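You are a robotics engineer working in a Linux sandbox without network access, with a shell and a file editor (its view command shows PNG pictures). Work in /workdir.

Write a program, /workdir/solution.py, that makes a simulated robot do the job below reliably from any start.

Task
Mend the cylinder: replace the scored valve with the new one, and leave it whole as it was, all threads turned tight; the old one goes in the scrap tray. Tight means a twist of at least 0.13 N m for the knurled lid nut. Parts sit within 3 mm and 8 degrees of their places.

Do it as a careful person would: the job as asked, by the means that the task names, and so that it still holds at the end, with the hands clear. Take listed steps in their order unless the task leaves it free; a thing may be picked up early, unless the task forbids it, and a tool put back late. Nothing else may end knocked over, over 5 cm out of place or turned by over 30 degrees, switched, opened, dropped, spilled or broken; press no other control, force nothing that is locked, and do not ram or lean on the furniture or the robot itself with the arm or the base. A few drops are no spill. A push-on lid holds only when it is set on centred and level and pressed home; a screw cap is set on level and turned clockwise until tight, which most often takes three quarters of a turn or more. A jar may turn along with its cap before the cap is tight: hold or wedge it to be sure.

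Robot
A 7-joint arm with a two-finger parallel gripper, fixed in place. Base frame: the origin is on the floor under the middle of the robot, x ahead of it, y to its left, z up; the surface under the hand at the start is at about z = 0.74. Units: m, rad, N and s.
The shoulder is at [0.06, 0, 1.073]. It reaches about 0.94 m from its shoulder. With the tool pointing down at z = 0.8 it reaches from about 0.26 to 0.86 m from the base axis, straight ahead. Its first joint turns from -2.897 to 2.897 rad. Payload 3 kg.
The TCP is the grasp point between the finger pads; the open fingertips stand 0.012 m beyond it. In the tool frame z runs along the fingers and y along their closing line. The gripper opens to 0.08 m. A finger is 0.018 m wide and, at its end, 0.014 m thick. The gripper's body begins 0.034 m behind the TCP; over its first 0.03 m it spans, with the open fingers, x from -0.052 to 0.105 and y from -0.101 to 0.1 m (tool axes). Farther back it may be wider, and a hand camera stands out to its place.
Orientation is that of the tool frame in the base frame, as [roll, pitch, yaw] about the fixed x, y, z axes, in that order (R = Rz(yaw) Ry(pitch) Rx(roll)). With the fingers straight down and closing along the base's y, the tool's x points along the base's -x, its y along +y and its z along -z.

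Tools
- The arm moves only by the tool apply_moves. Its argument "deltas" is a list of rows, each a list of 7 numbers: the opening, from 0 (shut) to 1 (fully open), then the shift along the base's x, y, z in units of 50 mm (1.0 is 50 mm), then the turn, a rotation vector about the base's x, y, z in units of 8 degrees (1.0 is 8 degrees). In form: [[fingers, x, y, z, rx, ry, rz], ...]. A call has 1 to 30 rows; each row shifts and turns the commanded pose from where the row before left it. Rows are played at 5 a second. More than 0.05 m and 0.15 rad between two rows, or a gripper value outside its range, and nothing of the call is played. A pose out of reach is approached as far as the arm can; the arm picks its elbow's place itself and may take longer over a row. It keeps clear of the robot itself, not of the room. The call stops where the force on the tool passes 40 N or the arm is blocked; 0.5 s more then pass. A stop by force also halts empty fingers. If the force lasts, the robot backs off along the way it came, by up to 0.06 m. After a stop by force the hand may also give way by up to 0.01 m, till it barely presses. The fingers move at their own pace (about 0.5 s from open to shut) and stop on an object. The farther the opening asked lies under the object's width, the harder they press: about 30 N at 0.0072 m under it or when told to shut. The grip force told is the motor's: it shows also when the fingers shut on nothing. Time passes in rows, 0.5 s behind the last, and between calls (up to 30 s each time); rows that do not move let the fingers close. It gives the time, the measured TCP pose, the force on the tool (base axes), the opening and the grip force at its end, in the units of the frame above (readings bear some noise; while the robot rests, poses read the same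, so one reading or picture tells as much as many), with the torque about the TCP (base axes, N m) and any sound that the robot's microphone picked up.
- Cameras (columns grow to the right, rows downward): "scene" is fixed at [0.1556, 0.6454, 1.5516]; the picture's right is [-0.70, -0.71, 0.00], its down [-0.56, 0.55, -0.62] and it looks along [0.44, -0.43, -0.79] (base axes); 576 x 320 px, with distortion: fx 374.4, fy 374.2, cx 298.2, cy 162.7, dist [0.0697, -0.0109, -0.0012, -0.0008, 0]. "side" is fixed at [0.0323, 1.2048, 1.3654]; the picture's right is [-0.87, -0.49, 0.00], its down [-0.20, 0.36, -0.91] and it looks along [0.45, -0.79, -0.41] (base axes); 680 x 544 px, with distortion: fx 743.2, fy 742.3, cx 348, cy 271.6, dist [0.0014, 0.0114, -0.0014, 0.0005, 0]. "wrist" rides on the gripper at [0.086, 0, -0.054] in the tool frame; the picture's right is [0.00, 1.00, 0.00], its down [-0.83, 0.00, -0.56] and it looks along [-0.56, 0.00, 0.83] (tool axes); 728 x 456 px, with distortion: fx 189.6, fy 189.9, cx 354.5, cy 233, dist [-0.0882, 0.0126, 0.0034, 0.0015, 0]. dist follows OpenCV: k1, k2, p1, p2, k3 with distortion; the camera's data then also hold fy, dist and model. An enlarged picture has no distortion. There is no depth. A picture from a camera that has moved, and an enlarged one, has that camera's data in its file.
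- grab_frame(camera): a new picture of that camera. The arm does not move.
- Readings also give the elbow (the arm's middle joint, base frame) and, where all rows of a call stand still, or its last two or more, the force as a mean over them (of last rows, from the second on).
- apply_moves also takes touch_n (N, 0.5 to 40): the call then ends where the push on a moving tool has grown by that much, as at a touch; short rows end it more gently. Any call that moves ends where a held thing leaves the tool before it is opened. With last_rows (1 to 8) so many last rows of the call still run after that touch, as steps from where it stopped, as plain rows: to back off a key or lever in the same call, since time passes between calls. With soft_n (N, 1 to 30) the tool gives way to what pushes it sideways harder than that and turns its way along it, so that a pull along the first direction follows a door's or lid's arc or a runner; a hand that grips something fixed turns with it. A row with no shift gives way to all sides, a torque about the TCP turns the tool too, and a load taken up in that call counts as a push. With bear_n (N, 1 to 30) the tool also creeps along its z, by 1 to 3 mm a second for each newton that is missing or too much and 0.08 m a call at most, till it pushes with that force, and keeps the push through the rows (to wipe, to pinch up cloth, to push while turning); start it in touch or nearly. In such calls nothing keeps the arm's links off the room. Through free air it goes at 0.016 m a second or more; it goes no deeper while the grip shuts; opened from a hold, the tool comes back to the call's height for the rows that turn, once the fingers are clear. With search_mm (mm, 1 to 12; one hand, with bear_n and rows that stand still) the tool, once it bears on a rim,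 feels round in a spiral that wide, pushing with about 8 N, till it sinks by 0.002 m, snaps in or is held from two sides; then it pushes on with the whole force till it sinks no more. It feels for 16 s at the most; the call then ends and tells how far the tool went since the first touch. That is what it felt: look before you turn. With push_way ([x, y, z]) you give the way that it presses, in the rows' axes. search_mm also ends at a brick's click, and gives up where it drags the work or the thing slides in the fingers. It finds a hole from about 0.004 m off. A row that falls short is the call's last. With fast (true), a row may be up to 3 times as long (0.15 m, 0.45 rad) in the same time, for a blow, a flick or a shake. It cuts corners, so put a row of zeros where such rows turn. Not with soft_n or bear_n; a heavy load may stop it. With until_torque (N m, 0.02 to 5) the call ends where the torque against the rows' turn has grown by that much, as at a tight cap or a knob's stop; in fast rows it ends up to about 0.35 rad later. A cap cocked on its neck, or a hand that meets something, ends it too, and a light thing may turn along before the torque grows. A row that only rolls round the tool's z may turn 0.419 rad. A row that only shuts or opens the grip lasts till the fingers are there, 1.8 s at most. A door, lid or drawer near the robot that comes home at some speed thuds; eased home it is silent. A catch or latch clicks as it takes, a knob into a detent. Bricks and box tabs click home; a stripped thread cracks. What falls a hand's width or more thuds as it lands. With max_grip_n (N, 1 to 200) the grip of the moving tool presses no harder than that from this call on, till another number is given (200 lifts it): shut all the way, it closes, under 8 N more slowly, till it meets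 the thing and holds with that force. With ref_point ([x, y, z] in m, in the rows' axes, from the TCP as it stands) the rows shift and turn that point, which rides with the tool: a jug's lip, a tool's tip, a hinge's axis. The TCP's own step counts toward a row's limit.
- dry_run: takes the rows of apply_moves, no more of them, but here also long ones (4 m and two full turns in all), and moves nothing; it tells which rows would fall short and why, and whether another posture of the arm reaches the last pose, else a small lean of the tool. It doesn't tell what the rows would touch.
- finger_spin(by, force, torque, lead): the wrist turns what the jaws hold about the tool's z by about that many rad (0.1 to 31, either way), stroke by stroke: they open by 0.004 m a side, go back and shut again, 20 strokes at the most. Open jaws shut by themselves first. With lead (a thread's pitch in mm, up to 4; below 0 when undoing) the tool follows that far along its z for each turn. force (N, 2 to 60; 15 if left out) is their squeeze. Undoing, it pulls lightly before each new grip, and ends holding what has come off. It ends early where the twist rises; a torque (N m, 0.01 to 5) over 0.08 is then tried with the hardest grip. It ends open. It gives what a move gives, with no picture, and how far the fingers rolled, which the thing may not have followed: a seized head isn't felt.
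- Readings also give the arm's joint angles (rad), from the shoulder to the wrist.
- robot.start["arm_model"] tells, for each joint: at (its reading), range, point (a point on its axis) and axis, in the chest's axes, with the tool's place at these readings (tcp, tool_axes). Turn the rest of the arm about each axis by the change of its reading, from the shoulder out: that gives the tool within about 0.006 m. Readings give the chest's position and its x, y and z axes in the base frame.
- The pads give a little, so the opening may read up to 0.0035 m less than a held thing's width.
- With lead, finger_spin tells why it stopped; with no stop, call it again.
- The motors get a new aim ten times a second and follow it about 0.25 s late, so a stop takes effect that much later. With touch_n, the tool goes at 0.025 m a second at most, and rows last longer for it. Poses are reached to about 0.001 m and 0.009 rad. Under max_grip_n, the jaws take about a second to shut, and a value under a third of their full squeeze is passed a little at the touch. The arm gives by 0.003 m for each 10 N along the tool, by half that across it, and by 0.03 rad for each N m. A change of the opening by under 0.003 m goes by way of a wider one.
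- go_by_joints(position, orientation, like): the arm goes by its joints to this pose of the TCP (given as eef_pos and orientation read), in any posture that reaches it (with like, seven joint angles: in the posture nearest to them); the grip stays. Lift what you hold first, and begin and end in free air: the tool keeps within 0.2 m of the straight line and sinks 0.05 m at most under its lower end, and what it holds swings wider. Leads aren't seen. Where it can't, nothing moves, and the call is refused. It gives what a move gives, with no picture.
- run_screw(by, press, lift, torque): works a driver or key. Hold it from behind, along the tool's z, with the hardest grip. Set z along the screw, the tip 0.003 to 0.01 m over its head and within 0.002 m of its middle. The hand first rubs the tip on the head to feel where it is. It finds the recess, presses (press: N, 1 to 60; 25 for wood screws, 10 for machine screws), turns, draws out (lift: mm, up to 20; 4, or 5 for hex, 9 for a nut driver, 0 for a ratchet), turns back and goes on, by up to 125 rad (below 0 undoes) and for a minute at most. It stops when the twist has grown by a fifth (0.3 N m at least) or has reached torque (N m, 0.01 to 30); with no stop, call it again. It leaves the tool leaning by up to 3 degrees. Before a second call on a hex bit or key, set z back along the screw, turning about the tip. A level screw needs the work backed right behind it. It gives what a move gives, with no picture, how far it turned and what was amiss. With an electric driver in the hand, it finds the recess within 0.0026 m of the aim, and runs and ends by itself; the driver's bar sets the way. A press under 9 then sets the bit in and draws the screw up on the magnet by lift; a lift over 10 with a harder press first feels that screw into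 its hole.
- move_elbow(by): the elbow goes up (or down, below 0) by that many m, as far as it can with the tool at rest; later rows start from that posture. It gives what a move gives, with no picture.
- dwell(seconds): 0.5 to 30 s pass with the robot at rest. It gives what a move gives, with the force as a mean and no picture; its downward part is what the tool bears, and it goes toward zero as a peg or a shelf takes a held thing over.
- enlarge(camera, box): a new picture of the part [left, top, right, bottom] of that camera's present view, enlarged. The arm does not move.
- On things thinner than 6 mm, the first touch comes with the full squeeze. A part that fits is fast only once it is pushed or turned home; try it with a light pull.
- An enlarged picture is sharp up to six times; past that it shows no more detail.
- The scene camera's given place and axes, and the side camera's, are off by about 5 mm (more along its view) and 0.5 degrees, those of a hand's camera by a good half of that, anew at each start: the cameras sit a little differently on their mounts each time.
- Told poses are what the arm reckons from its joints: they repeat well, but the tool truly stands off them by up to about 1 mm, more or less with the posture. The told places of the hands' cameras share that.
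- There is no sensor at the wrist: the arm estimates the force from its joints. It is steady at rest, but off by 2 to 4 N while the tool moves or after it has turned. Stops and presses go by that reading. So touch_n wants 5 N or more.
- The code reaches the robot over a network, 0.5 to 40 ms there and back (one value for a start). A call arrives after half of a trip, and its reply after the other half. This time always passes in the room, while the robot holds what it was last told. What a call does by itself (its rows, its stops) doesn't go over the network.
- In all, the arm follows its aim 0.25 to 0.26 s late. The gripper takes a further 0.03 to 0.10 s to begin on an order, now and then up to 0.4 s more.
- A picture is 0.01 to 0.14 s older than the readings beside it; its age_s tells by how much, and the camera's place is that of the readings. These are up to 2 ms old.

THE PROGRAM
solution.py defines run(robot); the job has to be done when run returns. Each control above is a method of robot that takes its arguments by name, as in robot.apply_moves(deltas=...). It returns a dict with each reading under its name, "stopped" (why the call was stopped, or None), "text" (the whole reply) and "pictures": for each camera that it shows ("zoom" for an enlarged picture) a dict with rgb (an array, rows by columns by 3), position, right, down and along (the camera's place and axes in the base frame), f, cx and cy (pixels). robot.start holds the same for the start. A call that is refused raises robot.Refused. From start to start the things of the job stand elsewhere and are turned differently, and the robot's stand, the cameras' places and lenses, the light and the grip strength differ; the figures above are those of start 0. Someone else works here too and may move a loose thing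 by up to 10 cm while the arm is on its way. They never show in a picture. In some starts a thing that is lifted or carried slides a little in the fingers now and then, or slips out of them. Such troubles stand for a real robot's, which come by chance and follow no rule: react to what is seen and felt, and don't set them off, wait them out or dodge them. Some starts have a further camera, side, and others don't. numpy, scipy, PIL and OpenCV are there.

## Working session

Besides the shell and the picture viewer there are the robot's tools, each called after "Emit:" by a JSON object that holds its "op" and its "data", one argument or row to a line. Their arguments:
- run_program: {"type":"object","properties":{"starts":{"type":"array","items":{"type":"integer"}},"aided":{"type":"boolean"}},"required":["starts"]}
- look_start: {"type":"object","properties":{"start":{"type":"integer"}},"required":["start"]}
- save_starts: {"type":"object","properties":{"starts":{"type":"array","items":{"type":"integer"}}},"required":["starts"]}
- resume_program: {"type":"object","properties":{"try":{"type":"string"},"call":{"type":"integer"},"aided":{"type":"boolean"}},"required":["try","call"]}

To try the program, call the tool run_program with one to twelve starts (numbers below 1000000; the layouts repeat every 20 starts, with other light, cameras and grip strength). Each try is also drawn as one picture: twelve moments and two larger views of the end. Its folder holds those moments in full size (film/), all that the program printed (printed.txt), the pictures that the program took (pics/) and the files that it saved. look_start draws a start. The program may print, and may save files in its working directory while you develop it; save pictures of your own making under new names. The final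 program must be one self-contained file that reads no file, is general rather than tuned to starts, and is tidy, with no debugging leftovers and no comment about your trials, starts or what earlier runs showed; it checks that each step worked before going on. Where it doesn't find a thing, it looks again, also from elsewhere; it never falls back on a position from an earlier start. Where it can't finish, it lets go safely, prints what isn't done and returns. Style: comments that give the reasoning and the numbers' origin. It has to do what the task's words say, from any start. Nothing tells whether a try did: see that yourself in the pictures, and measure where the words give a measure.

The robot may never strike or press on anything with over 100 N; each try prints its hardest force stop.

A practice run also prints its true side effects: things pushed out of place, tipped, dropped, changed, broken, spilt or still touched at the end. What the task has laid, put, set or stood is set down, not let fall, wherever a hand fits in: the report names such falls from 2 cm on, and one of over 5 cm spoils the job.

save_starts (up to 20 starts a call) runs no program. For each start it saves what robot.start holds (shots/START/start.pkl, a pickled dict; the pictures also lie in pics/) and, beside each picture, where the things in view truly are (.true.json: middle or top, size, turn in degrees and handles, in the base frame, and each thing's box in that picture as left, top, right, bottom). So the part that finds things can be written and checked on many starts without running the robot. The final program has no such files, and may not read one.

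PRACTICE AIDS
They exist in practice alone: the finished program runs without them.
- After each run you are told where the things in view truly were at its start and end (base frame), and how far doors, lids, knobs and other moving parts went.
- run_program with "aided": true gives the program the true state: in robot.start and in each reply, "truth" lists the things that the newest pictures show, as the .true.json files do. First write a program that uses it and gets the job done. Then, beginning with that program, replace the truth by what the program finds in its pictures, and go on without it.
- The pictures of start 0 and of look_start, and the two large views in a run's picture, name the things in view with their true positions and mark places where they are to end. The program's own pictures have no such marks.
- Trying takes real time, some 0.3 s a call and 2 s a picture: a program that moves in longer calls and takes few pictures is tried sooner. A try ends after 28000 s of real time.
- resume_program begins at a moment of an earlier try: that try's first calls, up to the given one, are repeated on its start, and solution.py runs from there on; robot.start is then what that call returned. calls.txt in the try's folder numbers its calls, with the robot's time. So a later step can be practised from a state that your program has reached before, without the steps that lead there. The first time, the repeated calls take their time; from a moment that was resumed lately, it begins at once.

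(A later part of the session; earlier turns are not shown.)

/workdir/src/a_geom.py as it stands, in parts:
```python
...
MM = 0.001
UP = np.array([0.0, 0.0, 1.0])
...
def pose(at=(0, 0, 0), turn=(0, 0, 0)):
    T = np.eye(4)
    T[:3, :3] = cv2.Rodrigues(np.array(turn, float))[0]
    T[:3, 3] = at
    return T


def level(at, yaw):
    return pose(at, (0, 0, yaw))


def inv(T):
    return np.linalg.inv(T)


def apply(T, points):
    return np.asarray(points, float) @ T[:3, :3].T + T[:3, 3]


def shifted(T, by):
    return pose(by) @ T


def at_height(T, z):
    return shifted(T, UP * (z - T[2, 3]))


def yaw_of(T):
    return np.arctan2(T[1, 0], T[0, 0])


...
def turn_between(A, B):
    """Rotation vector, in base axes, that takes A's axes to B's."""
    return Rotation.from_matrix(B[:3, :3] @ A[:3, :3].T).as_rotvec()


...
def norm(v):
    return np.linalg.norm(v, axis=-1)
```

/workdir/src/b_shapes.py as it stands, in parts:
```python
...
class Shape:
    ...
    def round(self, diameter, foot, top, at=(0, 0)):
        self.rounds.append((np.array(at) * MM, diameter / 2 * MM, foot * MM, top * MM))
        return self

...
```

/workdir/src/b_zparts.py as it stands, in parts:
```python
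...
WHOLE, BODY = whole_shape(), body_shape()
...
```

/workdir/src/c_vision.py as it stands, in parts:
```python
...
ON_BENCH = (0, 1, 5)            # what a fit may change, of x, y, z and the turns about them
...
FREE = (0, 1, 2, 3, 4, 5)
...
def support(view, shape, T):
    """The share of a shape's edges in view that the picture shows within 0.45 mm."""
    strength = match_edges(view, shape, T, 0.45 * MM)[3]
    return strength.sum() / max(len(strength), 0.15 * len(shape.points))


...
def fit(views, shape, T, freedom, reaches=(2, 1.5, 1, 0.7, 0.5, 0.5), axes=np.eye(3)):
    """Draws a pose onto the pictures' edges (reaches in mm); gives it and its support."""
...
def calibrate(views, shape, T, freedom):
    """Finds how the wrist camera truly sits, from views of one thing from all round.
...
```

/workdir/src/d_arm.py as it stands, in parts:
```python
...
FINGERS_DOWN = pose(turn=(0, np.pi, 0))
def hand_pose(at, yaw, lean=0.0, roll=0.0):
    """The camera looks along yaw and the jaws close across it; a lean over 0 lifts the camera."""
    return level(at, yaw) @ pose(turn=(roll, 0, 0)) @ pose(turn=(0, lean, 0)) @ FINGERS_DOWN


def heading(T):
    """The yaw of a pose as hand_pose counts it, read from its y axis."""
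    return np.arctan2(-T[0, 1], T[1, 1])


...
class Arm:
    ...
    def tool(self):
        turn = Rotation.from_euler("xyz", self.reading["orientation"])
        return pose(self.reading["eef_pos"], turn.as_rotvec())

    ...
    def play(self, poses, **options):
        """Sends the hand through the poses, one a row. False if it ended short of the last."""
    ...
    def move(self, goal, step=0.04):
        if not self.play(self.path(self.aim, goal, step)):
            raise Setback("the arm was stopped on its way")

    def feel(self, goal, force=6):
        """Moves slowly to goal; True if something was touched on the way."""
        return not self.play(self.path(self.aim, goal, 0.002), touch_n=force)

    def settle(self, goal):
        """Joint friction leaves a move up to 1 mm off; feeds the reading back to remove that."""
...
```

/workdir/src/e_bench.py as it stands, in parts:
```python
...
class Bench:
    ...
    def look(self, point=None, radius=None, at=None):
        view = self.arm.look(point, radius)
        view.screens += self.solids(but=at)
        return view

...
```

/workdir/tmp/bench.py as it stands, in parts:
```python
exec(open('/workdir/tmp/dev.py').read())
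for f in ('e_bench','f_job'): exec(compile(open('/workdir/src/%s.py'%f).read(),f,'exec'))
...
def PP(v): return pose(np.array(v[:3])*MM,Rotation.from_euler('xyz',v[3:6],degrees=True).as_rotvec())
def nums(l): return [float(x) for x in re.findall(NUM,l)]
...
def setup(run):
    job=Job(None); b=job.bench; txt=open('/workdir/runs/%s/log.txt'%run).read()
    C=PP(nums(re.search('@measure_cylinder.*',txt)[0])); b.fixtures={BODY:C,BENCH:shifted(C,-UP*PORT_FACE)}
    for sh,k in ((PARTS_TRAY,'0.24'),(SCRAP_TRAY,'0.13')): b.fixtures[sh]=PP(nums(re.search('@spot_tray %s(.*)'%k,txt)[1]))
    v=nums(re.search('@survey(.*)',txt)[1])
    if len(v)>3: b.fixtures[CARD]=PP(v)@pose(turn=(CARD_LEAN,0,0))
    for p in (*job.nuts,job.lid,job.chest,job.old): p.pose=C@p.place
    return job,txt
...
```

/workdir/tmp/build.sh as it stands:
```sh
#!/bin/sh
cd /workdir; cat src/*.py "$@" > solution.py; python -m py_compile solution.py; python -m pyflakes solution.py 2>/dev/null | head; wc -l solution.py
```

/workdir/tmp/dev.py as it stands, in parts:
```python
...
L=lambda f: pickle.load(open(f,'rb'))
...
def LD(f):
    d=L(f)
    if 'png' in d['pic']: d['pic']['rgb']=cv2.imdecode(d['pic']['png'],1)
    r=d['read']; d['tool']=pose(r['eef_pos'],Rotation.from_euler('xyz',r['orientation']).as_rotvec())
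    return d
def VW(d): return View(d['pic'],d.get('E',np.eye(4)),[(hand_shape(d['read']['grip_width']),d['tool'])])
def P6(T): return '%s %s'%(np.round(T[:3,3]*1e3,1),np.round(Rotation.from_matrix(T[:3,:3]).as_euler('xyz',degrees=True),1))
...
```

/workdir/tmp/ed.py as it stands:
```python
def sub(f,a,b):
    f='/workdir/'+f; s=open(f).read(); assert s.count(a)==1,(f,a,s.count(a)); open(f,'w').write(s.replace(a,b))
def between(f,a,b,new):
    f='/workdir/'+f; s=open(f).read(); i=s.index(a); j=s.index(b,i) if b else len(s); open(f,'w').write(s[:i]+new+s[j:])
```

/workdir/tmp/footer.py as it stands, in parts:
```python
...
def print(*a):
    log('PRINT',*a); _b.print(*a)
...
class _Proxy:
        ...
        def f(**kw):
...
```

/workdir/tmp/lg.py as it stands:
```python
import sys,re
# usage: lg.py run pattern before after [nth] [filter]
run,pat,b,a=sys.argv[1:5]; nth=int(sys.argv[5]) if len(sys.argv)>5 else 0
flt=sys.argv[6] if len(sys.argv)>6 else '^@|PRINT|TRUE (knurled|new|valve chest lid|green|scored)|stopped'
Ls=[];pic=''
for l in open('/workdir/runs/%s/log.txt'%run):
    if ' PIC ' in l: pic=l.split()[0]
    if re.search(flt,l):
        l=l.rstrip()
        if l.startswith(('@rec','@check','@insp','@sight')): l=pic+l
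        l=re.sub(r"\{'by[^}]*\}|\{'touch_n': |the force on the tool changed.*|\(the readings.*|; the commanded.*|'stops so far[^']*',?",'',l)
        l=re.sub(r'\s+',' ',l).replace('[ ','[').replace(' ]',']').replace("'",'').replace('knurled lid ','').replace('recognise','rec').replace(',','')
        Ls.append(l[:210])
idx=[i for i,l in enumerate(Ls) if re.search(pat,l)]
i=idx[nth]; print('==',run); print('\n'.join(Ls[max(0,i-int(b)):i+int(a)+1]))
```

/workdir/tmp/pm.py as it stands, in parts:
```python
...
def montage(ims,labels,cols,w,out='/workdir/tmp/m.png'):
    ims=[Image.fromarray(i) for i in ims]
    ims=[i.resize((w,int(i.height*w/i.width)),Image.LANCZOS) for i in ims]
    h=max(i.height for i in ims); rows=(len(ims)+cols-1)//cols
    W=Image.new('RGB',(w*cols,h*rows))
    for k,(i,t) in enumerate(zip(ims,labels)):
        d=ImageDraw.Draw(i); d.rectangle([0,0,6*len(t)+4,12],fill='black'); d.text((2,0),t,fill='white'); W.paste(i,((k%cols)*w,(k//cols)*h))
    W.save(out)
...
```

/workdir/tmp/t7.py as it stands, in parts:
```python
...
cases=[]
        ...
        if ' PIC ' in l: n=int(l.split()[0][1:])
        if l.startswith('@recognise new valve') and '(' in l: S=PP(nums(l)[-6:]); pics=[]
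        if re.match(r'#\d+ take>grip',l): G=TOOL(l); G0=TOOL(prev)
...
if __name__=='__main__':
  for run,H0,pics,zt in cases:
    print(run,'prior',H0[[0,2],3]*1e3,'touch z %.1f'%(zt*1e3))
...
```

```bash
cd /workdir && cat > tmp/t.py <<'E'
__name__='x'
exec(open('tmp/t7.py').read())
for run,H0,pics,zt in cases[:6]+cases[-5:]:
    print(run,[str((inv(d['tool'])@VW(d).told)[:3,3]*1e3) for d in (LD('runs/%s/v%03d.pkl'%(run,n)) for n,H in pics)])
d=LD('runs/%s/v%03d.pkl'%(run,pics[0][0])); print({k:v for k,v in d['pic'].items() if k not in('rgb','png')})
ims=[LD('runs/%s/v%03d.pkl'%(run,n))['pic'] for n,H in pics]; print([(p['cx'],p['cy'],p['f']) for p in ims])
montage([p['rgb'] for p in ims],[str(n) for n,H in pics],2,728)
E
python tmp/t.py; python tmp/lg.py 013_start9 '@seat new' 26 0 0 '^@|PRINT|seat>' | cut -c1-150
```

```text
013_start0 ['[ 87.22   0.41 -53.97]', '[ 86.3    0.84 -54.23]', '[ 86.29   0.39 -54.13]', '[ 86.73   0.39 -54.12]']
013_start1 ['[ 86.19  -0.74 -54.17]', '[ 86.15  -0.62 -54.21]', '[ 85.81  -0.78 -54.3 ]', '[ 86.04  -0.75 -54.39]']
013_start10 ['[ 87.07  -0.05 -54.14]', '[ 86.96  -0.03 -54.4 ]', '[ 86.96   0.44 -54.12]']
013_start13 ['[ 86.9   -0.26 -54.13]', '[ 86.76  -0.13 -54.17]', '[ 86.7   -0.02 -54.15]', '[ 86.65  -0.03 -54.12]']
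013_start18 ['[ 85.72   0.12 -53.97]', '[ 85.93   0.25 -53.88]', '[ 85.58   0.03 -53.96]', '[ 85.66   0.12 -54.06]', '[ 85.6   -0.01 -54.18]']
013_start19 ['[ 86.33   0.62 -54.17]', '[ 86.61   0.04 -54.14]', '[ 86.83  -0.04 -54.36]', '[ 86.74  -0.   -54.07]']
013_start2 ['[ 85.9   -0.37 -54.07]', '[ 86.84  -0.57 -53.73]', '[ 86.56  -0.8  -54.32]']
013_start3 ['[ 86.85   0.2  -54.24]', '[ 86.67  -0.67 -54.09]', '[ 86.8   -0.55 -53.95]']
013_start4 ['[ 86.69  -0.51 -53.97]', '[ 85.95  -0.65 -54.07]', '[ 85.86  -0.35 -53.83]']
013_start6 ['[ 86.22   0.76 -54.14]', '[ 86.9   -0.15 -54.26]', '[ 86.81  -0.23 -54.17]']
013_start9 ['[ 86.78   0.63 -54.01]', '[ 85.62   0.6  -54.02]', '[ 85.86   0.46 -54.44]']
{'position': array([0.5 , 0.5 , 0.83]), 'right': array([-0.1 ,  0.99, -0.  ]), 'down': array([0.82, 0.08, 0.57]), 'along': array([ 0.56,  0.06, -0.82]), 'f': 798.2, 'cx': 363.0, 'cy': -84.2, 'age_s': 0.039}
[(363.0, -84.2, 798.2), (351.4, -84.3, 799.0), (351.4, -93.4, 806.0)]
== 013_start9
@spot_tray 0.13 [640.4 110.4 743.1] [0. 0. 75.2] 0.62 [41.82 0.69 0.92]
@choose_grasp new valve -0.29 [588.8 509.5 759.1] [0. 0. 4.2] 0.034
#174@rec new valve [589. 510. 751.] (0.94 157 [588.7 509.1 750.6] [0. 0. 5.5])
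#184@check_hold new valve 0.96 [0. 1.4 8.8] [-0.1 1.4 -0.1]
#185 fit_on>seat>travel>move t 468.2 [588.2 508.6 871.] [-3.14 0.005 -3.042] F [0.0 -1.2 -2.4] Tz 0.03 w 0.0215 27.0 q7 0.75
#186 fit_on>seat>travel>move t 471.6 [655.3 297.2 871.6] [-3.14 0.028 -1.579] F [-3.5 0.7 0.0] Tz 0.36 w 0.0215 26.5 q7 -0.915
#187 fit_on>seat>travel>move t 473.3 [655.4 296.3 844.3] [-3.14 0.028 -1.579] F [-2.9 1.4 1.2] Tz 0.37 w 0.0215 26.9 q7 -0.904
#188 fit_on>seat>check_hold>look t 474.3 [655.4 296.3 844.] [-3.14 0.028 -1.571] F [-3.9 0.8 1.1] Tz 0.39 w 0.0215 26.7 q7 -0.913
#189 PIC fit_on>seat>check_hold>look
#189@check_hold new valve 0.96 [-2. 1.3 9.1] [-1. 0.1 -1.]
#190 fit_on>seat>sight_cylinder>look>look t 475.5 [655.4 296.3 844.1] [-3.14 0.028 -1.571] F [-4.0 0.7 1.0] Tz 0.41 w 0.0215 26.8 q7 -0.913
#191 PIC fit_on>seat>sight_cylinder>look>look
#191@sight_cylinder [651.9 296.1 801.1] [0. 0. 89.8] 0.88
#192 fit_on>seat>feel 10} t 478.1 [653.7 294.8 823.3] [-3.12 0.009 -1.586] F [1.1 -0.5 -0.9] Tz -0.01 w 0.0215 26.9 q7 -0.85
#193 fit_on>seat>settle t 478.8 [653.3 293.5 824.2] [-3.126 -0.002 -1.595] F [1.7 -0.1 -0.7] Tz -0.03 w 0.0215 27.4 q7 -0.84
#194 fit_on>seat>settle t 479.6 [652.5 294.4 824.1] [-3.124 -0.003 -1.595] F [2.0 0.1 -0.9] Tz 0.0 w 0.0215 26.9 q7 -0.838
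#195 fit_on>seat>settle t 480.3 [652.5 294.4 823.8] [-3.13 0.005 -1.595] F [1.0 0.1 -0.3] Tz -0.11 w 0.0215 26.9 q7 -0.845
#196 fit_on>seat>settle t 481.0 [653.9 293.7 823.9] [-3.115 0.002 -1.595] F [0.7 0.6 0.2] Tz 0.01 w 0.0215 27.4 q7 -0.838
#197 fit_on>seat>settle t 481.7 [652.6 294.4 823.3] [-3.129 0.005 -1.587] F [1.4 0.3 -1.2] Tz -0.04 w 0.0215 26.9 q7 -0.853
#198 fit_on>seat>check_hold>look t 482.7 [652.7 294.3 823.4] [-3.128 0.005 -1.587] F [1.0 0.7 -1.2] Tz -0.08 w 0.0215 26.9 q7 -0.853
#199 PIC fit_on>seat>check_hold>look
#199@check_hold new valve 0.96 [-2.2 1.4 8.7] [-1.4 1. -0.7]
#200 fit_on>seat>settle t 483.6 [653.1 293.2 823.9] [-3.121 0.011 -1.586] F [0.6 -0.2 0.6] Tz 0.0 w 0.0215 27.1 q7 -0.852
#201 fit_on>seat>settle t 484.3 [653.2 293.8 823.2] [-3.117 0.021 -1.586] F [0.8 -0.1 0.3] Tz -0.18 w 0.0215 26.9 q7 -0.855
#202 fit_on>seat>feel 6} t 485.9 [652.7 294.3 818.5] [-3.117 0.021 -1.586] F [-0.6 0.6 -1.6] Tz 0.16 w 0.0215 27.0 q7 -0.853 [stopped in row 5: 
#203 fit_on>seat>let_go>grip t 486.8 [653.4 293.3 818.5] [-3.117 0.021 -1.586] F [0.6 -0.7 0.7] Tz 0.13 w 0.0335 0.0 q7 -0.855
@seat new valve (0 0) [0.6 0.4 1.2] [-0. -0.2 0.]
```

View /workdir/tmp/m.png

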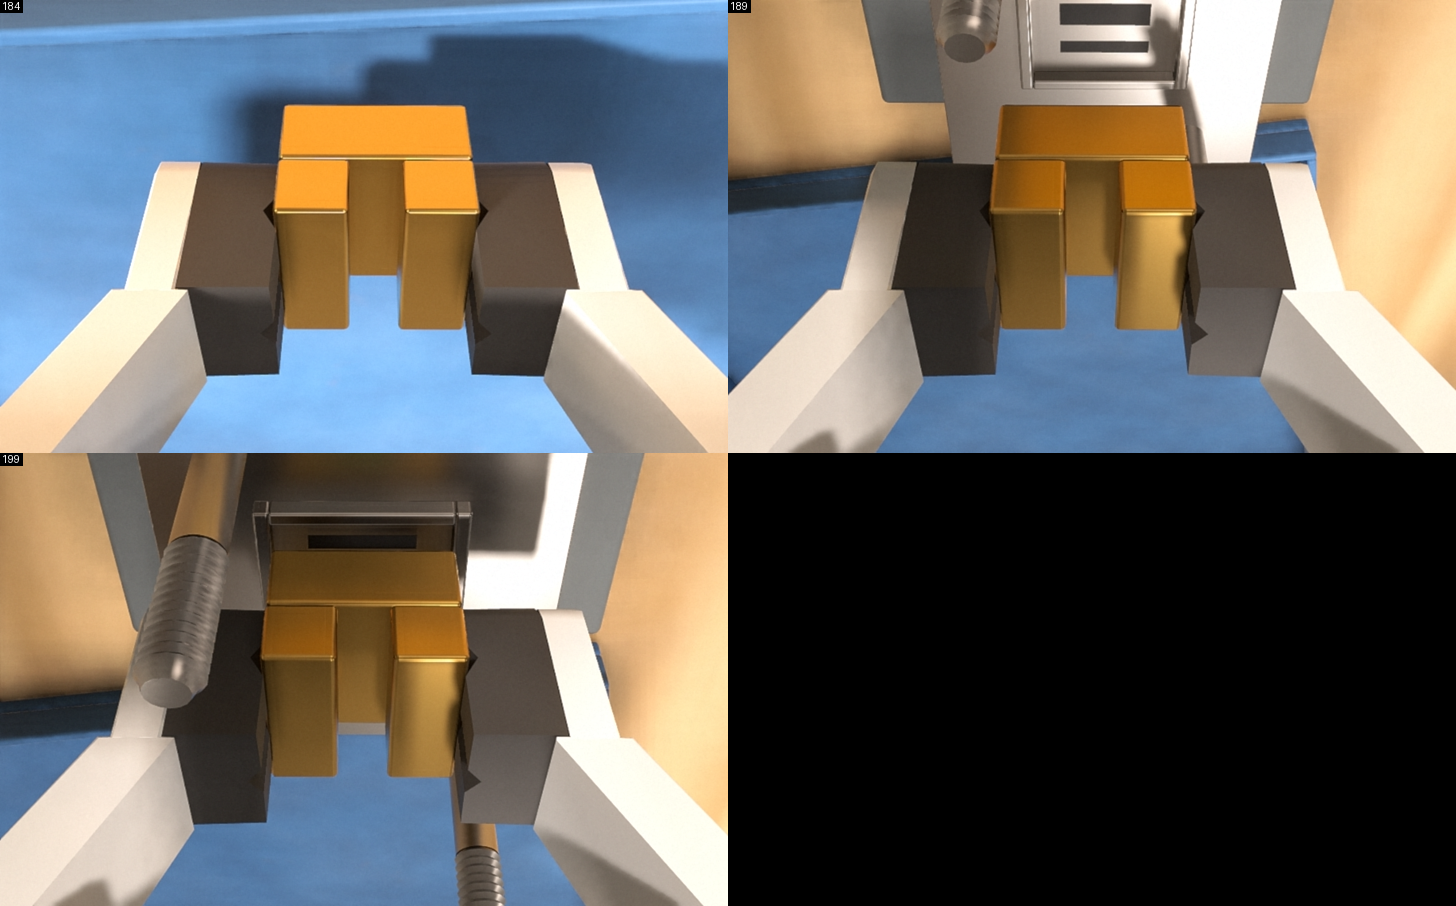

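```bash
cd /workdir && cat > tmp/t.py <<'E'
exec(open('tmp/bench.py').read().split("if __name__")[0])
for run in ('013_start9','013_start6'):
    job,txt=setup(run); lid=job.lid
    ns=[int(m[1]) for m in re.finditer(r'#(\d+) PIC screw_on>seat>check_hold',txt)]
    ds=[LD('runs/%s/v%03d.pkl'%(run,n)) for n in ns[-20:]]
    Ms=[inv(d['tool'])@VW(d).told for d in ds]
    M=pose(np.mean([m[:3,3] for m in Ms],0),Rotation.from_matrix([m[:3,:3] for m in Ms]).mean().as_rotvec())
    print('mount sd',np.std([m[:3,3] for m in Ms],0)*1e3,np.degrees(np.std([turn_between(M,m) for m in Ms],0)))
    A=[];B=[]; T=lid.pose
    for d in ds:
        v=VW(d); v.screens.append((job.nuts[0].shape,d['tool']@pose((0,0,.0075))@FINGERS_DOWN))
        T,s=fit([v],lid.shape,T,ON_BENCH,(4,3,2,1,.7,.5,.5)); A.append([*T[:2,3]*1e3,np.degrees(yaw_of(T)),s])
        v.camera=d['tool']@M@d['E']; T2,s=fit([v],lid.shape,T,ON_BENCH); B.append([*T2[:2,3]*1e3,np.degrees(yaw_of(T2)),s,*d['tool'][:3,3]*1e3,*(v.told@inv(M))[:3,3]*1e3])
    print(np.hstack([A,B]))
d=ds[0]
with np.printoptions(precision=7): print(d['pic']['position'],d['pic']['right']); print({k:v for k,v in d['read'].items() if k!='text'})
E
python tmp/t.py
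```

```text
mount sd [0.12 0.12 0.14] [0.03 0.04 0.02]
[[657.32 297.85  92.73   0.2  658.33 297.85  92.51   0.26 637.1  325.1  853.4  637.19 325.08 853.42]
 [656.58 297.6   92.89   0.36 656.83 297.43  92.8    0.37 635.4  323.8  873.6  635.11 323.82 873.77]
 [659.8  298.42  96.9    0.41 657.1  297.77  92.49   0.19 637.2  324.5  853.3  637.18 324.47 853.1 ]
 [660.65 299.18  97.97   0.36 660.61 299.16  98.05   0.37 636.4  325.1  853.2  636.5  325.01 853.23]
 [661.3  302.21 100.71   0.29 660.73 303.6  100.27   0.36 636.6  325.2  853.8  636.73 325.02 853.54]
 [660.13 304.15  99.68   0.36 660.76 303.89 100.43   0.37 635.7  325.2  853.8  635.47 325.06 853.77]
 [660.37 304.16  99.98   0.35 660.69 303.8  100.59   0.35 636.6  324.5  853.2  636.58 324.45 853.  ]
 [660.4  302.12  99.71   0.37 660.36 302.05  99.65   0.37 636.8  323.7  853.9  636.78 323.75 853.89]
 [661.51 299.87 100.92   0.31 658.86 298.47  95.09   0.34 637.   323.9  853.4  636.79 323.85 853.3 ]
 [660.33 298.44  98.18   0.36 658.98 297.95  95.84   0.29 637.5  324.4  853.   637.54 324.56 853.01]
 [653.54 297.8   92.73   0.4  655.21 297.49  92.8    0.37 636.   324.1  873.2  636.03 324.26 873.42]
 [656.71 297.69  92.77   0.34 659.22 298.36  97.23   0.35 636.7  323.7  853.1  636.77 323.67 852.99]
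 [658.05 297.85  93.57   0.35 657.8  297.8   93.49   0.35 636.8  323.8  852.7  636.94 323.76 852.78]
 [657.1  297.78  92.85   0.24 657.57 297.65  92.93   0.22 636.3  325.2  853.   636.5  325.37 852.99]
 [656.67 297.94  92.71   0.23 656.66 297.61  92.38   0.24 635.3  324.4  853.7  635.18 324.55 853.77]
 [657.02 297.89  93.08   0.33 656.97 297.67  92.99   0.34 635.9  323.4  852.6  635.91 323.43 852.77]
 [659.99 298.56  97.36   0.4  659.76 298.53  97.31   0.38 636.8  324.   853.1  636.99 324.05 853.19]
 [660.73 298.6   98.64   0.42 660.39 298.41  97.75   0.44 637.6  323.4  853.3  637.65 323.33 853.49]
 [657.33 297.6   93.05   0.17 657.88 297.97  93.53   0.22 636.7  325.1  852.8  636.58 324.89 852.63]
 [656.49 297.44  92.95   0.41 656.51 297.27  92.95   0.41 636.3  324.   873.5  636.29 324.13 873.54]]
mount sd [0.16 0.09 0.13] [0.03 0.03 0.04]
[[ 600.4  -253.53   46.29    0.91  600.42 -253.35   46.36    0.91  610.3  -224.4   858.4   610.41 -224.53  858.32]
 [ 600.54 -253.34   46.39    0.49  600.48 -253.6    46.37    0.49  609.4  -224.7   876.5   609.45 -224.41  876.5 ]
 [ 600.63 -253.21   46.33    0.88  600.34 -253.25   46.31    0.87  608.9  -225.3   855.9   608.9  -225.45  856.22]
 [ 600.43 -253.6    46.34    0.89  600.22 -253.52   46.29    0.89  609.2  -225.    855.8   609.3  -225.08  855.88]
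 [ 600.34 -253.43   46.32    0.87  600.52 -253.3    46.42    0.87  610.3  -224.5   855.1   610.26 -224.6   855.02]
 [ 600.23 -253.54   46.37    0.83  600.59 -253.43   46.45    0.83  610.1  -224.5   857.9   609.9  -224.55  857.78]
 [ 600.42 -253.34   46.34    0.89  600.4  -253.45   46.3     0.89  609.4  -224.6   857.4   609.43 -224.48  857.38]
 [ 600.53 -253.4    46.39    0.84  600.78 -253.15   46.41    0.85  608.5  -225.2   857.5   608.42 -225.35  857.31]
 [ 600.57 -253.4    46.37    0.89  600.34 -253.44   46.31    0.87  608.5  -225.8   857.2   608.61 -225.83  857.31]
 [ 600.24 -253.53   46.38    0.84  600.38 -253.28   46.35    0.86  609.1  -226.3   856.8   609.   -226.46  856.71]
 [ 600.49 -253.47   46.33    0.87  600.49 -253.4    46.38    0.86  610.4  -224.7   857.4   610.58 -224.62  857.19]
 [ 600.74 -253.27   46.39    0.5   600.45 -253.55   46.39    0.5   609.9  -224.7   877.    609.98 -224.49  877.18]
 [ 600.58 -253.15   46.32    0.89  600.41 -253.43   46.29    0.88  609.8  -224.8   856.1   609.94 -224.56  856.13]
 [ 600.56 -253.15   46.33    0.87  600.69 -253.27   46.32    0.87  609.8  -224.7   856.2   609.74 -224.56  856.12]
 [ 600.36 -253.34   46.28    0.83  600.34 -253.22   46.19    0.83  610.4  -223.5   856.4   610.35 -223.61  856.4 ]
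 [ 600.4  -253.48   46.32    0.89  600.37 -253.68   46.29    0.89  610.2  -223.4   855.9   610.23 -223.19  855.92]
 [ 600.44 -253.46   46.4     0.88  600.55 -253.35   46.43    0.88  609.8  -224.3   856.9   609.72 -224.41  856.89]
 [ 600.45 -253.39   46.37    0.88  600.48 -253.32   46.41    0.88  610.2  -224.7   856.7   610.17 -224.78  856.7 ]
 [ 600.39 -253.25   46.34    0.88  600.42 -253.24   46.39    0.88  609.6  -224.5   855.2   609.64 -224.49  855.15]
 [ 600.34 -253.19   46.28    0.85  600.38 -253.19   46.3     0.85  610.9  -224.4   856.3   610.68 -224.55  856.51]]
[ 0.5477 -0.286   0.9109] [-0.7008  0.7134 -0.0005]
{'stopped': None, 't': 1472.8, 'eef_pos': [0.6103, -0.2244, 0.8584], 'orientation': [-3.14, 0.018, -2.365], 'wrist_force': [-0.8, -0.8, -1.3], 'mean force': [-0.79, -0.86, -1.38], 'ft_torque': [0.06, -0.23, -0.01], 'grip_width': 0.0177, 'grasp_force': 24.9, 'joint angles': [-0.677, 0.459, 0.29, 2.059, -0.185, 0.641, -1.044], 'elbow': [0.2389, -0.1139, 1.3211], 'chest position': [-0.0002, 0.0, 1.0729], 'chest axes': [[1.0, 0.0, 0.0], [0.0, 1.0, 0.0], [0.0, 0.0, 1.0]]}
```

```bash
cd /workdir && cat > tmp/t.py <<'E'
exec(open('tmp/bench.py').read().split("if __name__")[0])
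for run in ('013_start9','013_start4','013_start19'):
    fs=sorted(glob.glob('runs/%s/v???.pkl'%run))[2:70]; ds=[L(f) for f in fs]; rows=[]
    for d in ds:
        r=d['read']; tool=pose(r['eef_pos'],Rotation.from_euler('xyz',r['orientation']).as_rotvec()); p=d['pic']
        told=np.eye(4); told[:3,:3]=Rotation.from_matrix(np.column_stack([p[k] for k in('right','down','along')])).as_matrix(); told[:3,3]=p['position']
        rows.append((tool,told))
    Ms=[inv(a)@b for a,b in rows]; M=pose(np.mean([m[:3,3] for m in Ms],0),Rotation.from_matrix([m[:3,:3] for m in Ms]).mean().as_rotvec())
    print(run,'sd',np.std([m[:3,3] for m in Ms],0)*1e3,np.degrees(np.std([turn_between(M,m) for m in Ms],0)))
    A=np.vstack([np.hstack([a[:3,:3],np.eye(3)]) for a,b in rows]); y=np.concatenate([(b-a)[:3,3] for a,b in rows])
    x=np.linalg.lstsq(A,y,rcond=1e-2)[0]; print(' world offset model',x*1e3,(y-A@x).reshape(-1,3).std(0)*1e3)
    if run[-2:]=='t9':
      for (a,b),m in list(zip(rows,Ms))[:44:2]: print(a[:3,3]*1e3,round(np.degrees(heading(a))),m[:3,3]*1e3,np.degrees(turn_between(M,m)))
E
python tmp/t.py
```

```text
013_start9 sd [0.47 0.3  0.14] [0.05 0.07 0.04]
 world offset model [ 86.2   -0.05 -27.1   -0.62   0.39  27.03] [0.21 0.24 0.14]
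[ 581.8  285.3 1039.6] 0 [ 86.9    0.83 -54.  ] [ 0.07  0.09 -0.04]
[653.6 298.4 885.3] 90 [ 85.9    0.47 -54.  ] [-0.04 -0.02 -0.05]
[634.8 355.3 951.7] 135 [ 85.49   0.19 -54.2 ] [-0.02 -0.09  0.05]
[ 573.   297.2 1038.4] 0 [ 86.71   0.26 -54.03] [-0.01  0.06 -0.01]
[ 602.5  297.8 1039.2] 0 [ 86.61   0.26 -54.13] [-0.02  0.09 -0.01]
[667.8 268.8 875.8] 90 [ 85.59   0.88 -54.37] [0.01 0.02 0.  ]
[512.3 300.7 787.5] 90 [ 85.75   0.68 -54.18] [-0.   -0.01 -0.08]
[637.9 324.1 870.1] -109 [ 86.65  -0.78 -54.31] [ 0.16  0.   -0.09]
[653.4 296.  867.4] 89 [ 85.4    0.47 -54.17] [-0.01  0.03  0.01]
[478.8 398.1 787.9] 90 [ 85.72   0.66 -54.13] [-0.09 -0.06  0.01]
[651.3 296.3 853.8] 90 [ 85.9    0.84 -54.1 ] [ 0.03 -0.04  0.06]
[653.  296.3 852.3] 90 [ 85.91   0.42 -54.03] [-0.01 -0.08 -0.03]
[634.7 111.6 843.7] 90 [ 85.6    0.51 -54.1 ] [-0.05 -0.02  0.  ]
[642.  106.3 794.5] 90 [ 85.62   0.27 -54.14] [-0.04 -0.   -0.06]
[588.4 509.4 793.9] 4 [ 86.82   0.43 -54.31] [ 0.02  0.14 -0.04]
[655.4 296.3 844. ] 90 [ 85.62   0.6  -54.02] [ 0.03 -0.05  0.02]
[652.7 294.3 823.4] 89 [ 85.86   0.46 -54.44] [-0.05 -0.05 -0.09]
[652.2 295.9 881.2] 0 [ 86.61   0.55 -54.43] [-0.    0.07  0.04]
[515.3 156.6 794.2] 90 [ 86.19   0.86 -54.04] [-0.04 -0.03 -0.01]
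[654.1 296.5 877.3] 90 [ 85.58   0.85 -53.97] [-0.01  0.01  0.02]
[651.2 295.9 881. ] 90 [ 85.79   0.5  -54.07] [-0.04  0.02  0.03]
[476.9 398.  788.1] 89 [ 86.02   0.51 -54.  ] [-0.03 -0.08  0.05]
013_start4 sd [0.3  0.37 0.17] [0.07 0.06 0.04]
 world offset model [ 86.23   0.01 -27.07   0.48   0.29  27.05] [0.18 0.23 0.17]
013_start19 sd [0.33 0.29 0.16] [0.06 0.05 0.03]
 world offset model [ 86.25  -0.01 -55.28  -0.36  -0.35  -1.15] [0.17 0.15 0.16]
```

```bash
cd /workdir && python - <<'E'
exec(open('tmp/ed.py').read())
sub('tmp/dev.py',"    return d\ndef VW","    if norm(np.array(d['pic']['position'])-d['tool'][:3,3])<.12 and int(f.split('runs/')[1][:3])<14: d['pic']['position']=apply(d['tool'],(.0862,0,-.0541))\n    return d\ndef VW")
sub('tmp/t7.py',"S=PP(nums(l)[-6:]); pics=[]","S=PP(nums(l)[-6:]); pics=[]; ff='runs/%s/v%03d.pkl'%(run,n); S=shifted(S,(LD(ff)['pic']['position']-L(ff)['pic']['position'])*[1,1,0])")
sub('tmp/t7.py',"  for run,H0,pics,zt in cases:","  for run,H0,pics,zt in cases[:6]+cases[-5:]:")
E
python tmp/t7.py
```

```text
013_start0 prior [-0.72  8.3 ] touch z 11.3
     0.95 x -2.0 z  9.1 p -0.8 | 0.93 x -2.2 z  9.2 p -1.2 | 0.94 x -1.2 z  8.6 | 0.94 z  8.2
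     0.98 x -2.5 z 12.2 p  1.0 | 0.97 x -2.2 z 12.2 p -0.0 | 0.97 x -2.0 z 12.0 | 0.95 z 10.9
013_start1 prior [0.23 8.7 ] touch z 9.0
     0.94 x -0.3 z  8.8 p  0.7 | 0.95 x -0.6 z  8.9 p  1.0 | 0.94 x -0.4 z  9.0 | 0.93 z  8.6
     0.97 x -0.8 z  9.0 p  0.6 | 0.97 x -0.8 z  8.9 p  0.6 | 0.91 x -1.5 z  9.3 | 0.95 z  8.5
013_start10 prior [-0.8  7.9] touch z 10.5
     0.95 x -2.3 z  8.8 p  0.4 | 0.97 x -2.2 z  8.6 p  0.5 | 0.96 x -1.8 z  8.5 | 0.95 z  7.8
     0.94 x -1.3 z 10.1 p  2.7 | 0.95 x -1.4 z 10.2 p  3.3 | 0.94 x -2.8 z 11.2 | 0.89 z  9.5
013_start13 prior [-0.77  8.7 ] touch z 8.8
     0.94 x -2.2 z  9.7 p -1.6 | 0.98 x -1.5 z  9.1 p -1.0 | 0.97 x -1.1 z  8.9 | 0.97 z  8.6
     0.97 x -2.3 z  9.9 p  0.4 | 0.97 x -1.7 z  9.5 p -1.1 | 0.97 x -1.1 z  9.1 | 0.96 z  8.8
013_start18 prior [ 0.73 14.51] touch z 14.6
     0.97 x -0.9 z 15.3 p -1.7 | 0.96 x -1.0 z 15.3 p -1.6 | 0.90 x -1.9 z 15.7 | 0.94 z 13.8
     0.96 x  0.1 z 14.4 p -0.3 | 0.94 x -0.2 z 14.6 p -1.5 | 0.96 x  0.1 z 14.4 | 0.94 z 13.9
013_start19 prior [-0.07  8.3 ] touch z 10.4
     0.95 x -1.3 z  8.9 p -1.2 | 0.94 x -1.2 z  8.8 p -1.3 | 0.94 x -1.1 z  8.5 | 0.93 z  7.8
     0.93 x -2.0 z  9.7 p -1.5 | 0.94 x -1.5 z  9.3 p -1.1 | 0.94 x -1.0 z  8.9 | 0.92 z  8.2
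013_start2 prior [0.43 8.5 ] touch z 9.1
     0.96 x -0.2 z  9.0 p  0.7 | 0.96 x  0.2 z  8.7 p  1.0 | 0.96 x -0.5 z  9.1 | 0.95 z  8.4
     0.94 x -0.4 z  9.3 p  0.7 | 0.95 x  0.1 z  8.9 p  1.0 | 0.93 x  0.2 z  9.0 | 0.93 z  8.9
013_start3 prior [-0.99 14.61] touch z 16.8
     0.94 x -2.9 z 16.3 p  0.4 | 0.94 x -2.6 z 16.1 p -1.1 | 0.96 x -2.1 z 15.8 | 0.91 z 14.8
     0.95 x -2.7 z 16.1 p -1.5 | 0.95 x -1.9 z 15.4 p -0.9 | 0.94 x -1.6 z 15.2 | 0.94 z 14.7
013_start4 prior [-1.29  8.6 ] touch z 10.8
     0.96 x -2.1 z  9.8 p -1.1 | 0.97 x -2.2 z  9.6 p  0.1 | 0.96 x -2.1 z  9.6 | 0.96 z  9.2
     0.96 x -2.5 z  9.7 p -0.6 | 0.96 x -2.1 z  9.3 p -1.0 | 0.95 x -1.7 z  9.1 | 0.96 z  8.8
013_start6 prior [-0.02  8.1 ] touch z 8.3
     0.95 x -0.8 z  8.3 p -0.9 | 0.96 x -1.2 z  8.4 p -0.6 | 0.96 x -0.8 z  8.1 | 0.95 z  7.5
     0.95 x -1.0 z  8.6 p -0.6 | 0.95 x -1.6 z  8.9 p -1.2 | 0.95 x -0.6 z  8.3 | 0.95 z  7.9
013_start9 prior [-0.55  8.71] touch z 9.9
     0.96 x -0.6 z  8.7 p  1.1 | 0.94 x -0.5 z  8.6 p  1.5 | 0.92 x -0.7 z  8.8 | 0.91 z  8.7
     0.93 x -1.6 z  8.9 p  1.5 | 0.96 x -1.2 z  8.6 p  1.5 | 0.94 x -1.7 z  9.1 | 0.94 z  8.2
```

```bash
cd /workdir && sed -n 232,237p runs/013_start19/calls.txt | cut -c1-120; cat > tmp/search1.py <<'E'

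def _run(robot):
    robot.start['pictures']=robot.grab_frame(camera='wrist')['pictures']
    arm=Arm(robot); arm.opening=0
    C=level((.7068,-.1486,.8023),np.radians(45))
    for off,bear,wide in (((0,0),5,3),((1.5,0),5,3),((0,1.5),5,3),((-2,1),5,3),((0,-2.5),8,4),((0,0),8,2),((-1.3,0),3,2),((1,1),3,2),((0,0),3,2)):
        T=hand_pose(apply(C,(off[0]*MM,off[1]*MM,.023)),yaw_of(C))
        arm.move(at_height(arm.aim,T[2,3])); arm.move(T); arm.settle(T)
        t=arm.feel(shifted(arm.aim,-UP*.010)); a=apply(inv(C),arm.tool[:3,3])*1e3; t0=arm.reading['t']
        arm.play([arm.aim]*2,bear_n=bear,search_mm=wide); arm.aim=arm.tool
        txt=[l for l in arm.reading['text'].split('\n') if not l.startswith(('t:','eef_pos','orientation','ft_torque','grip_width','grasp_force','joint','elbow','chest','mean force'))]
        print(off,bear,wide,t,a.round(1),(apply(inv(C),arm.tool[:3,3])*1e3).round(1),round(arm.reading['t']-t0,1),arm.reading['stopped'],txt,[(t['centre'],t['tilt']) for t in robot.truth if t['name'] in('new valve','lagged steam cylinder') and 'centre' in t])
        arm.look(arm.tool[:3,3],0.03)
E
tmp/build.sh tmp/footer.py tmp/search1.py
```

```text
232 528.9 s apply_moves
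233 529.6 s apply_moves
234 530.7 s dwell
235 530.7 s enlarge
236 531.6 s apply_moves
237 532.3 s apply_moves
1553 solution.py
```

Emit:
{"op": "resume_program", "data": {
  "try": "013_start19",
  "call": 234,
  "aided": true
}}

```text
start 19: the program ran to its end; ended at 655 s after 84 calls; force stops 0; side effects: chest valve is still touched; picture: runs/014_start19/film.png
truly, at the start (base frame, m): new valve middle [0.618, -0.092, 0.747], turned 31.0 degrees; green valve chest middle [0.707, -0.148, 0.811], turned -135.0 degrees; valve chest lid middle [0.707, -0.148, 0.824], turned -135.0 degrees; knurled lid nut middle [0.697, -0.18, 0.834], turned -135.0 degrees; knurled lid nut middle [0.717, -0.117, 0.834], turned -135.0 degrees; scrap tray top [0.56, -0.305, 0.744], turned -132.0 degrees
truly, at the end (base frame, m): new valve middle [0.706, -0.148, 0.81], turned 45.0 degrees; green valve chest middle [0.686, 0.082, 0.749], turned -135.0 degrees; valve chest lid middle [0.508, -0.085, 0.744], turned -135.0 degrees; knurled lid nut middle [0.59, -0.026, 0.746], turned -132.0 degrees; knurled lid nut middle [0.662, -0.014, 0.746], turned -133.0 degrees; scrap tray top [0.56, -0.305, 0.744], turned -132.0 degrees; lagged steam cylinder middle [0.707, -0.148, 0.789], turned -135.0 degrees; scrap tray middle [0.56, -0.305, 0.746], turned -132.0 degrees; shallow blue tray middle [0.892, -0.018, 0.747], turned -133.0 degrees; valve chest leaflet middle [0.816, -0.45, 0.873], turned -132.0 degrees; yellow duster middle [1.122, -0.097, 0.759], its own corners [[1.231, -0.118, 0.755], [1.15, -0.188, 0.743], [1.003, -0.064, 0.746], [1.222, -0.056, 0.755]], 30% lying open
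sured one ['wrist_force: [-1.3, -3.7, 1.4]', 'the tool went since the first touch: [0.0032, 0.0023, -0.0025]', 'stopped in row 2: it sank and bears again, or is held from two sides; the commanded pose is now the measured one'] [([0.707, -0.148, 0.81], 0), ([0.707, -0.148, 0.789], 0)]
(0, -2.5) 8 4 True [ 0.2 -2.6 18.1] [ 1.   0.3 15.8] 11.6 stopped in row 2: it sank and bears again, or is held from two sides; the commanded pose is now the measured one ['wrist_force: [-3.2, -0.2, 3.0]', 'the tool went since the first touch: [-0.0016, 0.0026, -0.0024]', 'stopped in row 2: it sank and bears again, or is held from two sides; the commanded pose is now the measured one'] [([0.706, -0.148, 0.81], 0), ([0.707, -0.148, 0.789], 0)]
(0, 0) 8 2 True [ 0.8  0.4 15.3] [ 2.  -0.7 15.5] 6.8 stopped in row 2: it sank and bears again, or is held from two sides; the commanded pose is now the measured one ['wrist_force: [-1.7, -0.7, 0.1]', 'the tool went since the first touch: [0.001, 0.0003, 0.0001]', 'stopped in row 2: it sank and bears again, or is held from two sides; the commanded pose is now the measured one'] [([0.708, -0.148, 0.81], 0), ([0.707, -0.148, 0.789], 0)]
(-1.3, 0) 3 2 True [-1.5  0.1 18.1] [ 0.9 -0.4 15.4] 7.4 stopped in row 2: it sank and bears again, or is held from two sides; the commanded pose is now the measured one ['wrist_force: [0.6, 1.4, 1.2]', 'the tool went since the first touch: [0.0019, 0.0013, -0.0025]', 'stopped in row 2: it sank and bears again, or is held from two sides; the commanded pose is now the measured one'] [([0.707, -0.149, 0.81], 0), ([0.707, -0.148, 0.789], 0)]
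(1, 1) 3 2 True [ 1.1  1.1 18. ] [ 1.6  0.1 15.4] 6.1 stopped in row 2: it sank and bears again, or is held from two sides; the commanded pose is now the measured one ['wrist_force: [-2.6, 1.6, 2.4]', 'the tool went since the first touch: [0.0013, -0.0004, -0.0025]', 'stopped in row 2: it sank and bears again, or is held from two sides; the commanded pose is now the measured one'] [([0.707, -0.148, 0.809], 0), ([0.707, -0.148, 0.789], 0)]
(0, 0) 3 2 True [-0.1 -0.6 18.1] [ 0.8  0.7 15.6] 6.0 stopped in row 2: it sank and bears again, or is held from two sides; the commanded pose is now the measured one ['wrist_force: [3.4, -0.9, 2.5]', 'the tool went since the first touch: [-0.0002, 0.0017, -0.0024]', 'stopped in row 2: it sank and bears again, or is held from two sides; the commanded pose is now the measured one'] [([0.706, -0.148, 0.81], 0), ([0.707, -0.148, 0.789], 0)]
```

```bash
cd /workdir && cut -c1-130 runs/014_start19/printed.txt; grep -m1 -A3 "search_mm" runs/014_start19/log.txt | cut -c1-400; python - <<'E'
import pickle,glob
d=pickle.load(open(sorted(glob.glob('/workdir/runs/014_start19/v*.pkl'))[-1],'rb')); print(d['read'].keys())
E
```

```text
(0, 0) 5 3 True [-0.1 -0.2 18. ] [ 0.7  0.7 15.7] 6.1 stopped in row 2: it sank and bears again, or is held from two sides; the co
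(1.5, 0) 5 3 True [ 1.3 -0.4 15.5] [ 0.8  0.5 15.6] 3.7 stopped in row 2: it sank and bears again, or is held from two sides; the 
(0, 1.5) 5 3 True [-0.1  1.3 18. ] [ 2.1 -0.3 15.6] 6.4 stopped in row 2: it sank and bears again, or is held from two sides; the 
(-2, 1) 5 3 True [-2.1  0.9 18.2] [ 1.8  0.  15.4] 9.3 stopped in row 2: it sank and bears again, or is held from two sides; the c
(0, -2.5) 8 4 True [ 0.2 -2.6 18.1] [ 1.   0.3 15.8] 11.6 stopped in row 2: it sank and bears again, or is held from two sides; th
(0, 0) 8 2 True [ 0.8  0.4 15.3] [ 2.  -0.7 15.5] 6.8 stopped in row 2: it sank and bears again, or is held from two sides; the co
(-1.3, 0) 3 2 True [-1.5  0.1 18.1] [ 0.9 -0.4 15.4] 7.4 stopped in row 2: it sank and bears again, or is held from two sides; the
(1, 1) 3 2 True [ 1.1  1.1 18. ] [ 1.6  0.1 15.4] 6.1 stopped in row 2: it sank and bears again, or is held from two sides; the co
(0, 0) 3 2 True [-0.1 -0.6 18.1] [ 0.8  0.7 15.6] 6.0 stopped in row 2: it sank and bears again, or is held from two sides; the co
#9 _run {'bear_n': 5, 'search_mm': 3} t 543.1 [ 706.8 -147.6  818. ] [-3.139, 0.003, -2.346] F [0.2, -1.3, -0.2] Tz 0.27 w 0.0213 42.2 q7 -0.974 ['the tool went since the first touch: [0.0001, 0.0011, -0.0024]', 'stopped in row 2: it sank and bears again, or is held from two sides; the commanded pose is now the measured o']
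      TRUE new valve 0.706 -0.148 0.81 45.0 0
PRINT (0, 0) 5 3 True [-0.1 -0.2 18. ] [ 0.7  0.7 15.7] 6.1 stopped in row 2: it sank and bears again, or is held from two sides; the commanded pose is now the measured one ['wrist_force: [0.2, -1.3, -0.2]', 'the tool went since the first touch: [0.0001, 0.0011, -0.0024]', 'stopped in row 2: it sank and bears again, or is held from two sides; the commanded pose is now the measured one'] [([0.706, 
#10 _run>look  t 544.2 [ 706.8 -147.6  818. ] [-3.137, 0.003, -2.346] F [-0.3, -0.9, -0.7] Tz 0.3 w 0.0213 41.9 q7 -0.974 
dict_keys(['stopped', 'text', 't', 'eef_pos', 'orientation', 'wrist_force', 'mean force', 'ft_torque', 'grip_width', 'grasp_force', 'joint angles', 'elbow', 'chest position', 'chest axes'])
```

```bash
cd /workdir && cat > tmp/t.py <<'E'
__name__='x'
exec(open('tmp/t7.py').read())
for run,H0,pics,zt in cases[:6]+cases[-5:]:
    job,txt=setup(run); C=job.bench.cylinder
    ns=[int(m[1]) for m in re.finditer(r'#(\d+) PIC look_round>measure_cylinder>look',txt)]
    o=[]
    for mode in (0,1):
        def ld(n):
            f='runs/%s/v%03d.pkl'%(run,n); d=LD(f)
            if not mode: d['pic']['position']=L(f)['pic']['position']
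            return d
        vs_=[VW(ld(n)) for n in ns]
        E,C2,s=calibrate(vs_,WHOLE,C,ON_BENCH)
        res=np.sqrt(np.mean([norm((fit([v],WHOLE,C2,ON_BENCH)[0]-C2)[:3,3])**2 for v in vs_[1:]]))*1e3
        d=ld(pics[-1][0]); d['E']=E; v=VW(d); T,_=fit([v],job.new.shape,d['tool']@pics[-1][1],FREE)
        o.append('%s res %.2f y %.1f'%(np.array([support(v,WHOLE,C2) for v in vs_]),res,(inv(d['tool'])@T)[1,3]*1e3))
    print(run[4:],*o)
E
python tmp/t.py
```

```text
start0 [0.93 0.93 0.92 0.97 0.85 0.93] res 0.10 y 0.9 [0.91 0.94 0.89 0.97 0.85 0.92] res 0.17 y 0.4
start1 [0.87 0.95 0.92 0.97 0.74 0.9 ] res 0.12 y -0.4 [0.91 0.94 0.76 0.95 0.73 0.86] res 0.21 y 0.1
start10 [0.82 0.9  0.93 0.96 0.86 0.93] res 0.06 y 0.6 [0.84 0.88 0.9  0.96 0.85 0.93] res 0.16 y 0.1
start13 [0.9  0.91 0.92 0.96 0.87 0.92] res 0.17 y 0.0 [0.9  0.95 0.93 0.97 0.86 0.92] res 0.12 y -0.0
start18 [0.82 0.95 0.93 0.96 0.8  0.92] res 0.06 y -0.1 [0.83 0.95 0.92 0.96 0.81 0.89] res 0.12 y -0.2
start19 [0.75 0.87 0.9  0.89 0.4  0.83] res 0.28 y 0.4 [0.7  0.81 0.88 0.91 0.66 0.78] res 0.16 y 0.2
start2 [0.84 0.93 0.93 0.93 0.74 0.92] res 0.13 y -0.5 [0.84 0.91 0.94 0.83 0.74 0.91] res 0.21 y -0.2
start3 [0.86 0.96 0.79 0.95 0.79 0.93] res 0.17 y -0.4 [0.86 0.94 0.93 0.96 0.8  0.92] res 0.12 y -0.2
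start4 [0.85 0.9  0.91 0.9  0.86 0.85] res 0.16 y -0.4 [0.85 0.9  0.89 0.94 0.86 0.89] res 0.16 y -0.4
start6 [0.84 0.91 0.9  0.94 0.7  0.72] res 0.14 y -0.3 [0.82 0.89 0.93 0.93 0.45 0.84] res 0.32 y -0.3
start9 [0.94 0.91 0.91 0.95 0.76 0.63] res 0.27 y 1.5 [0.83 0.86 0.88 0.95 0.75 0.6 ] res 0.25 y 0.9
```

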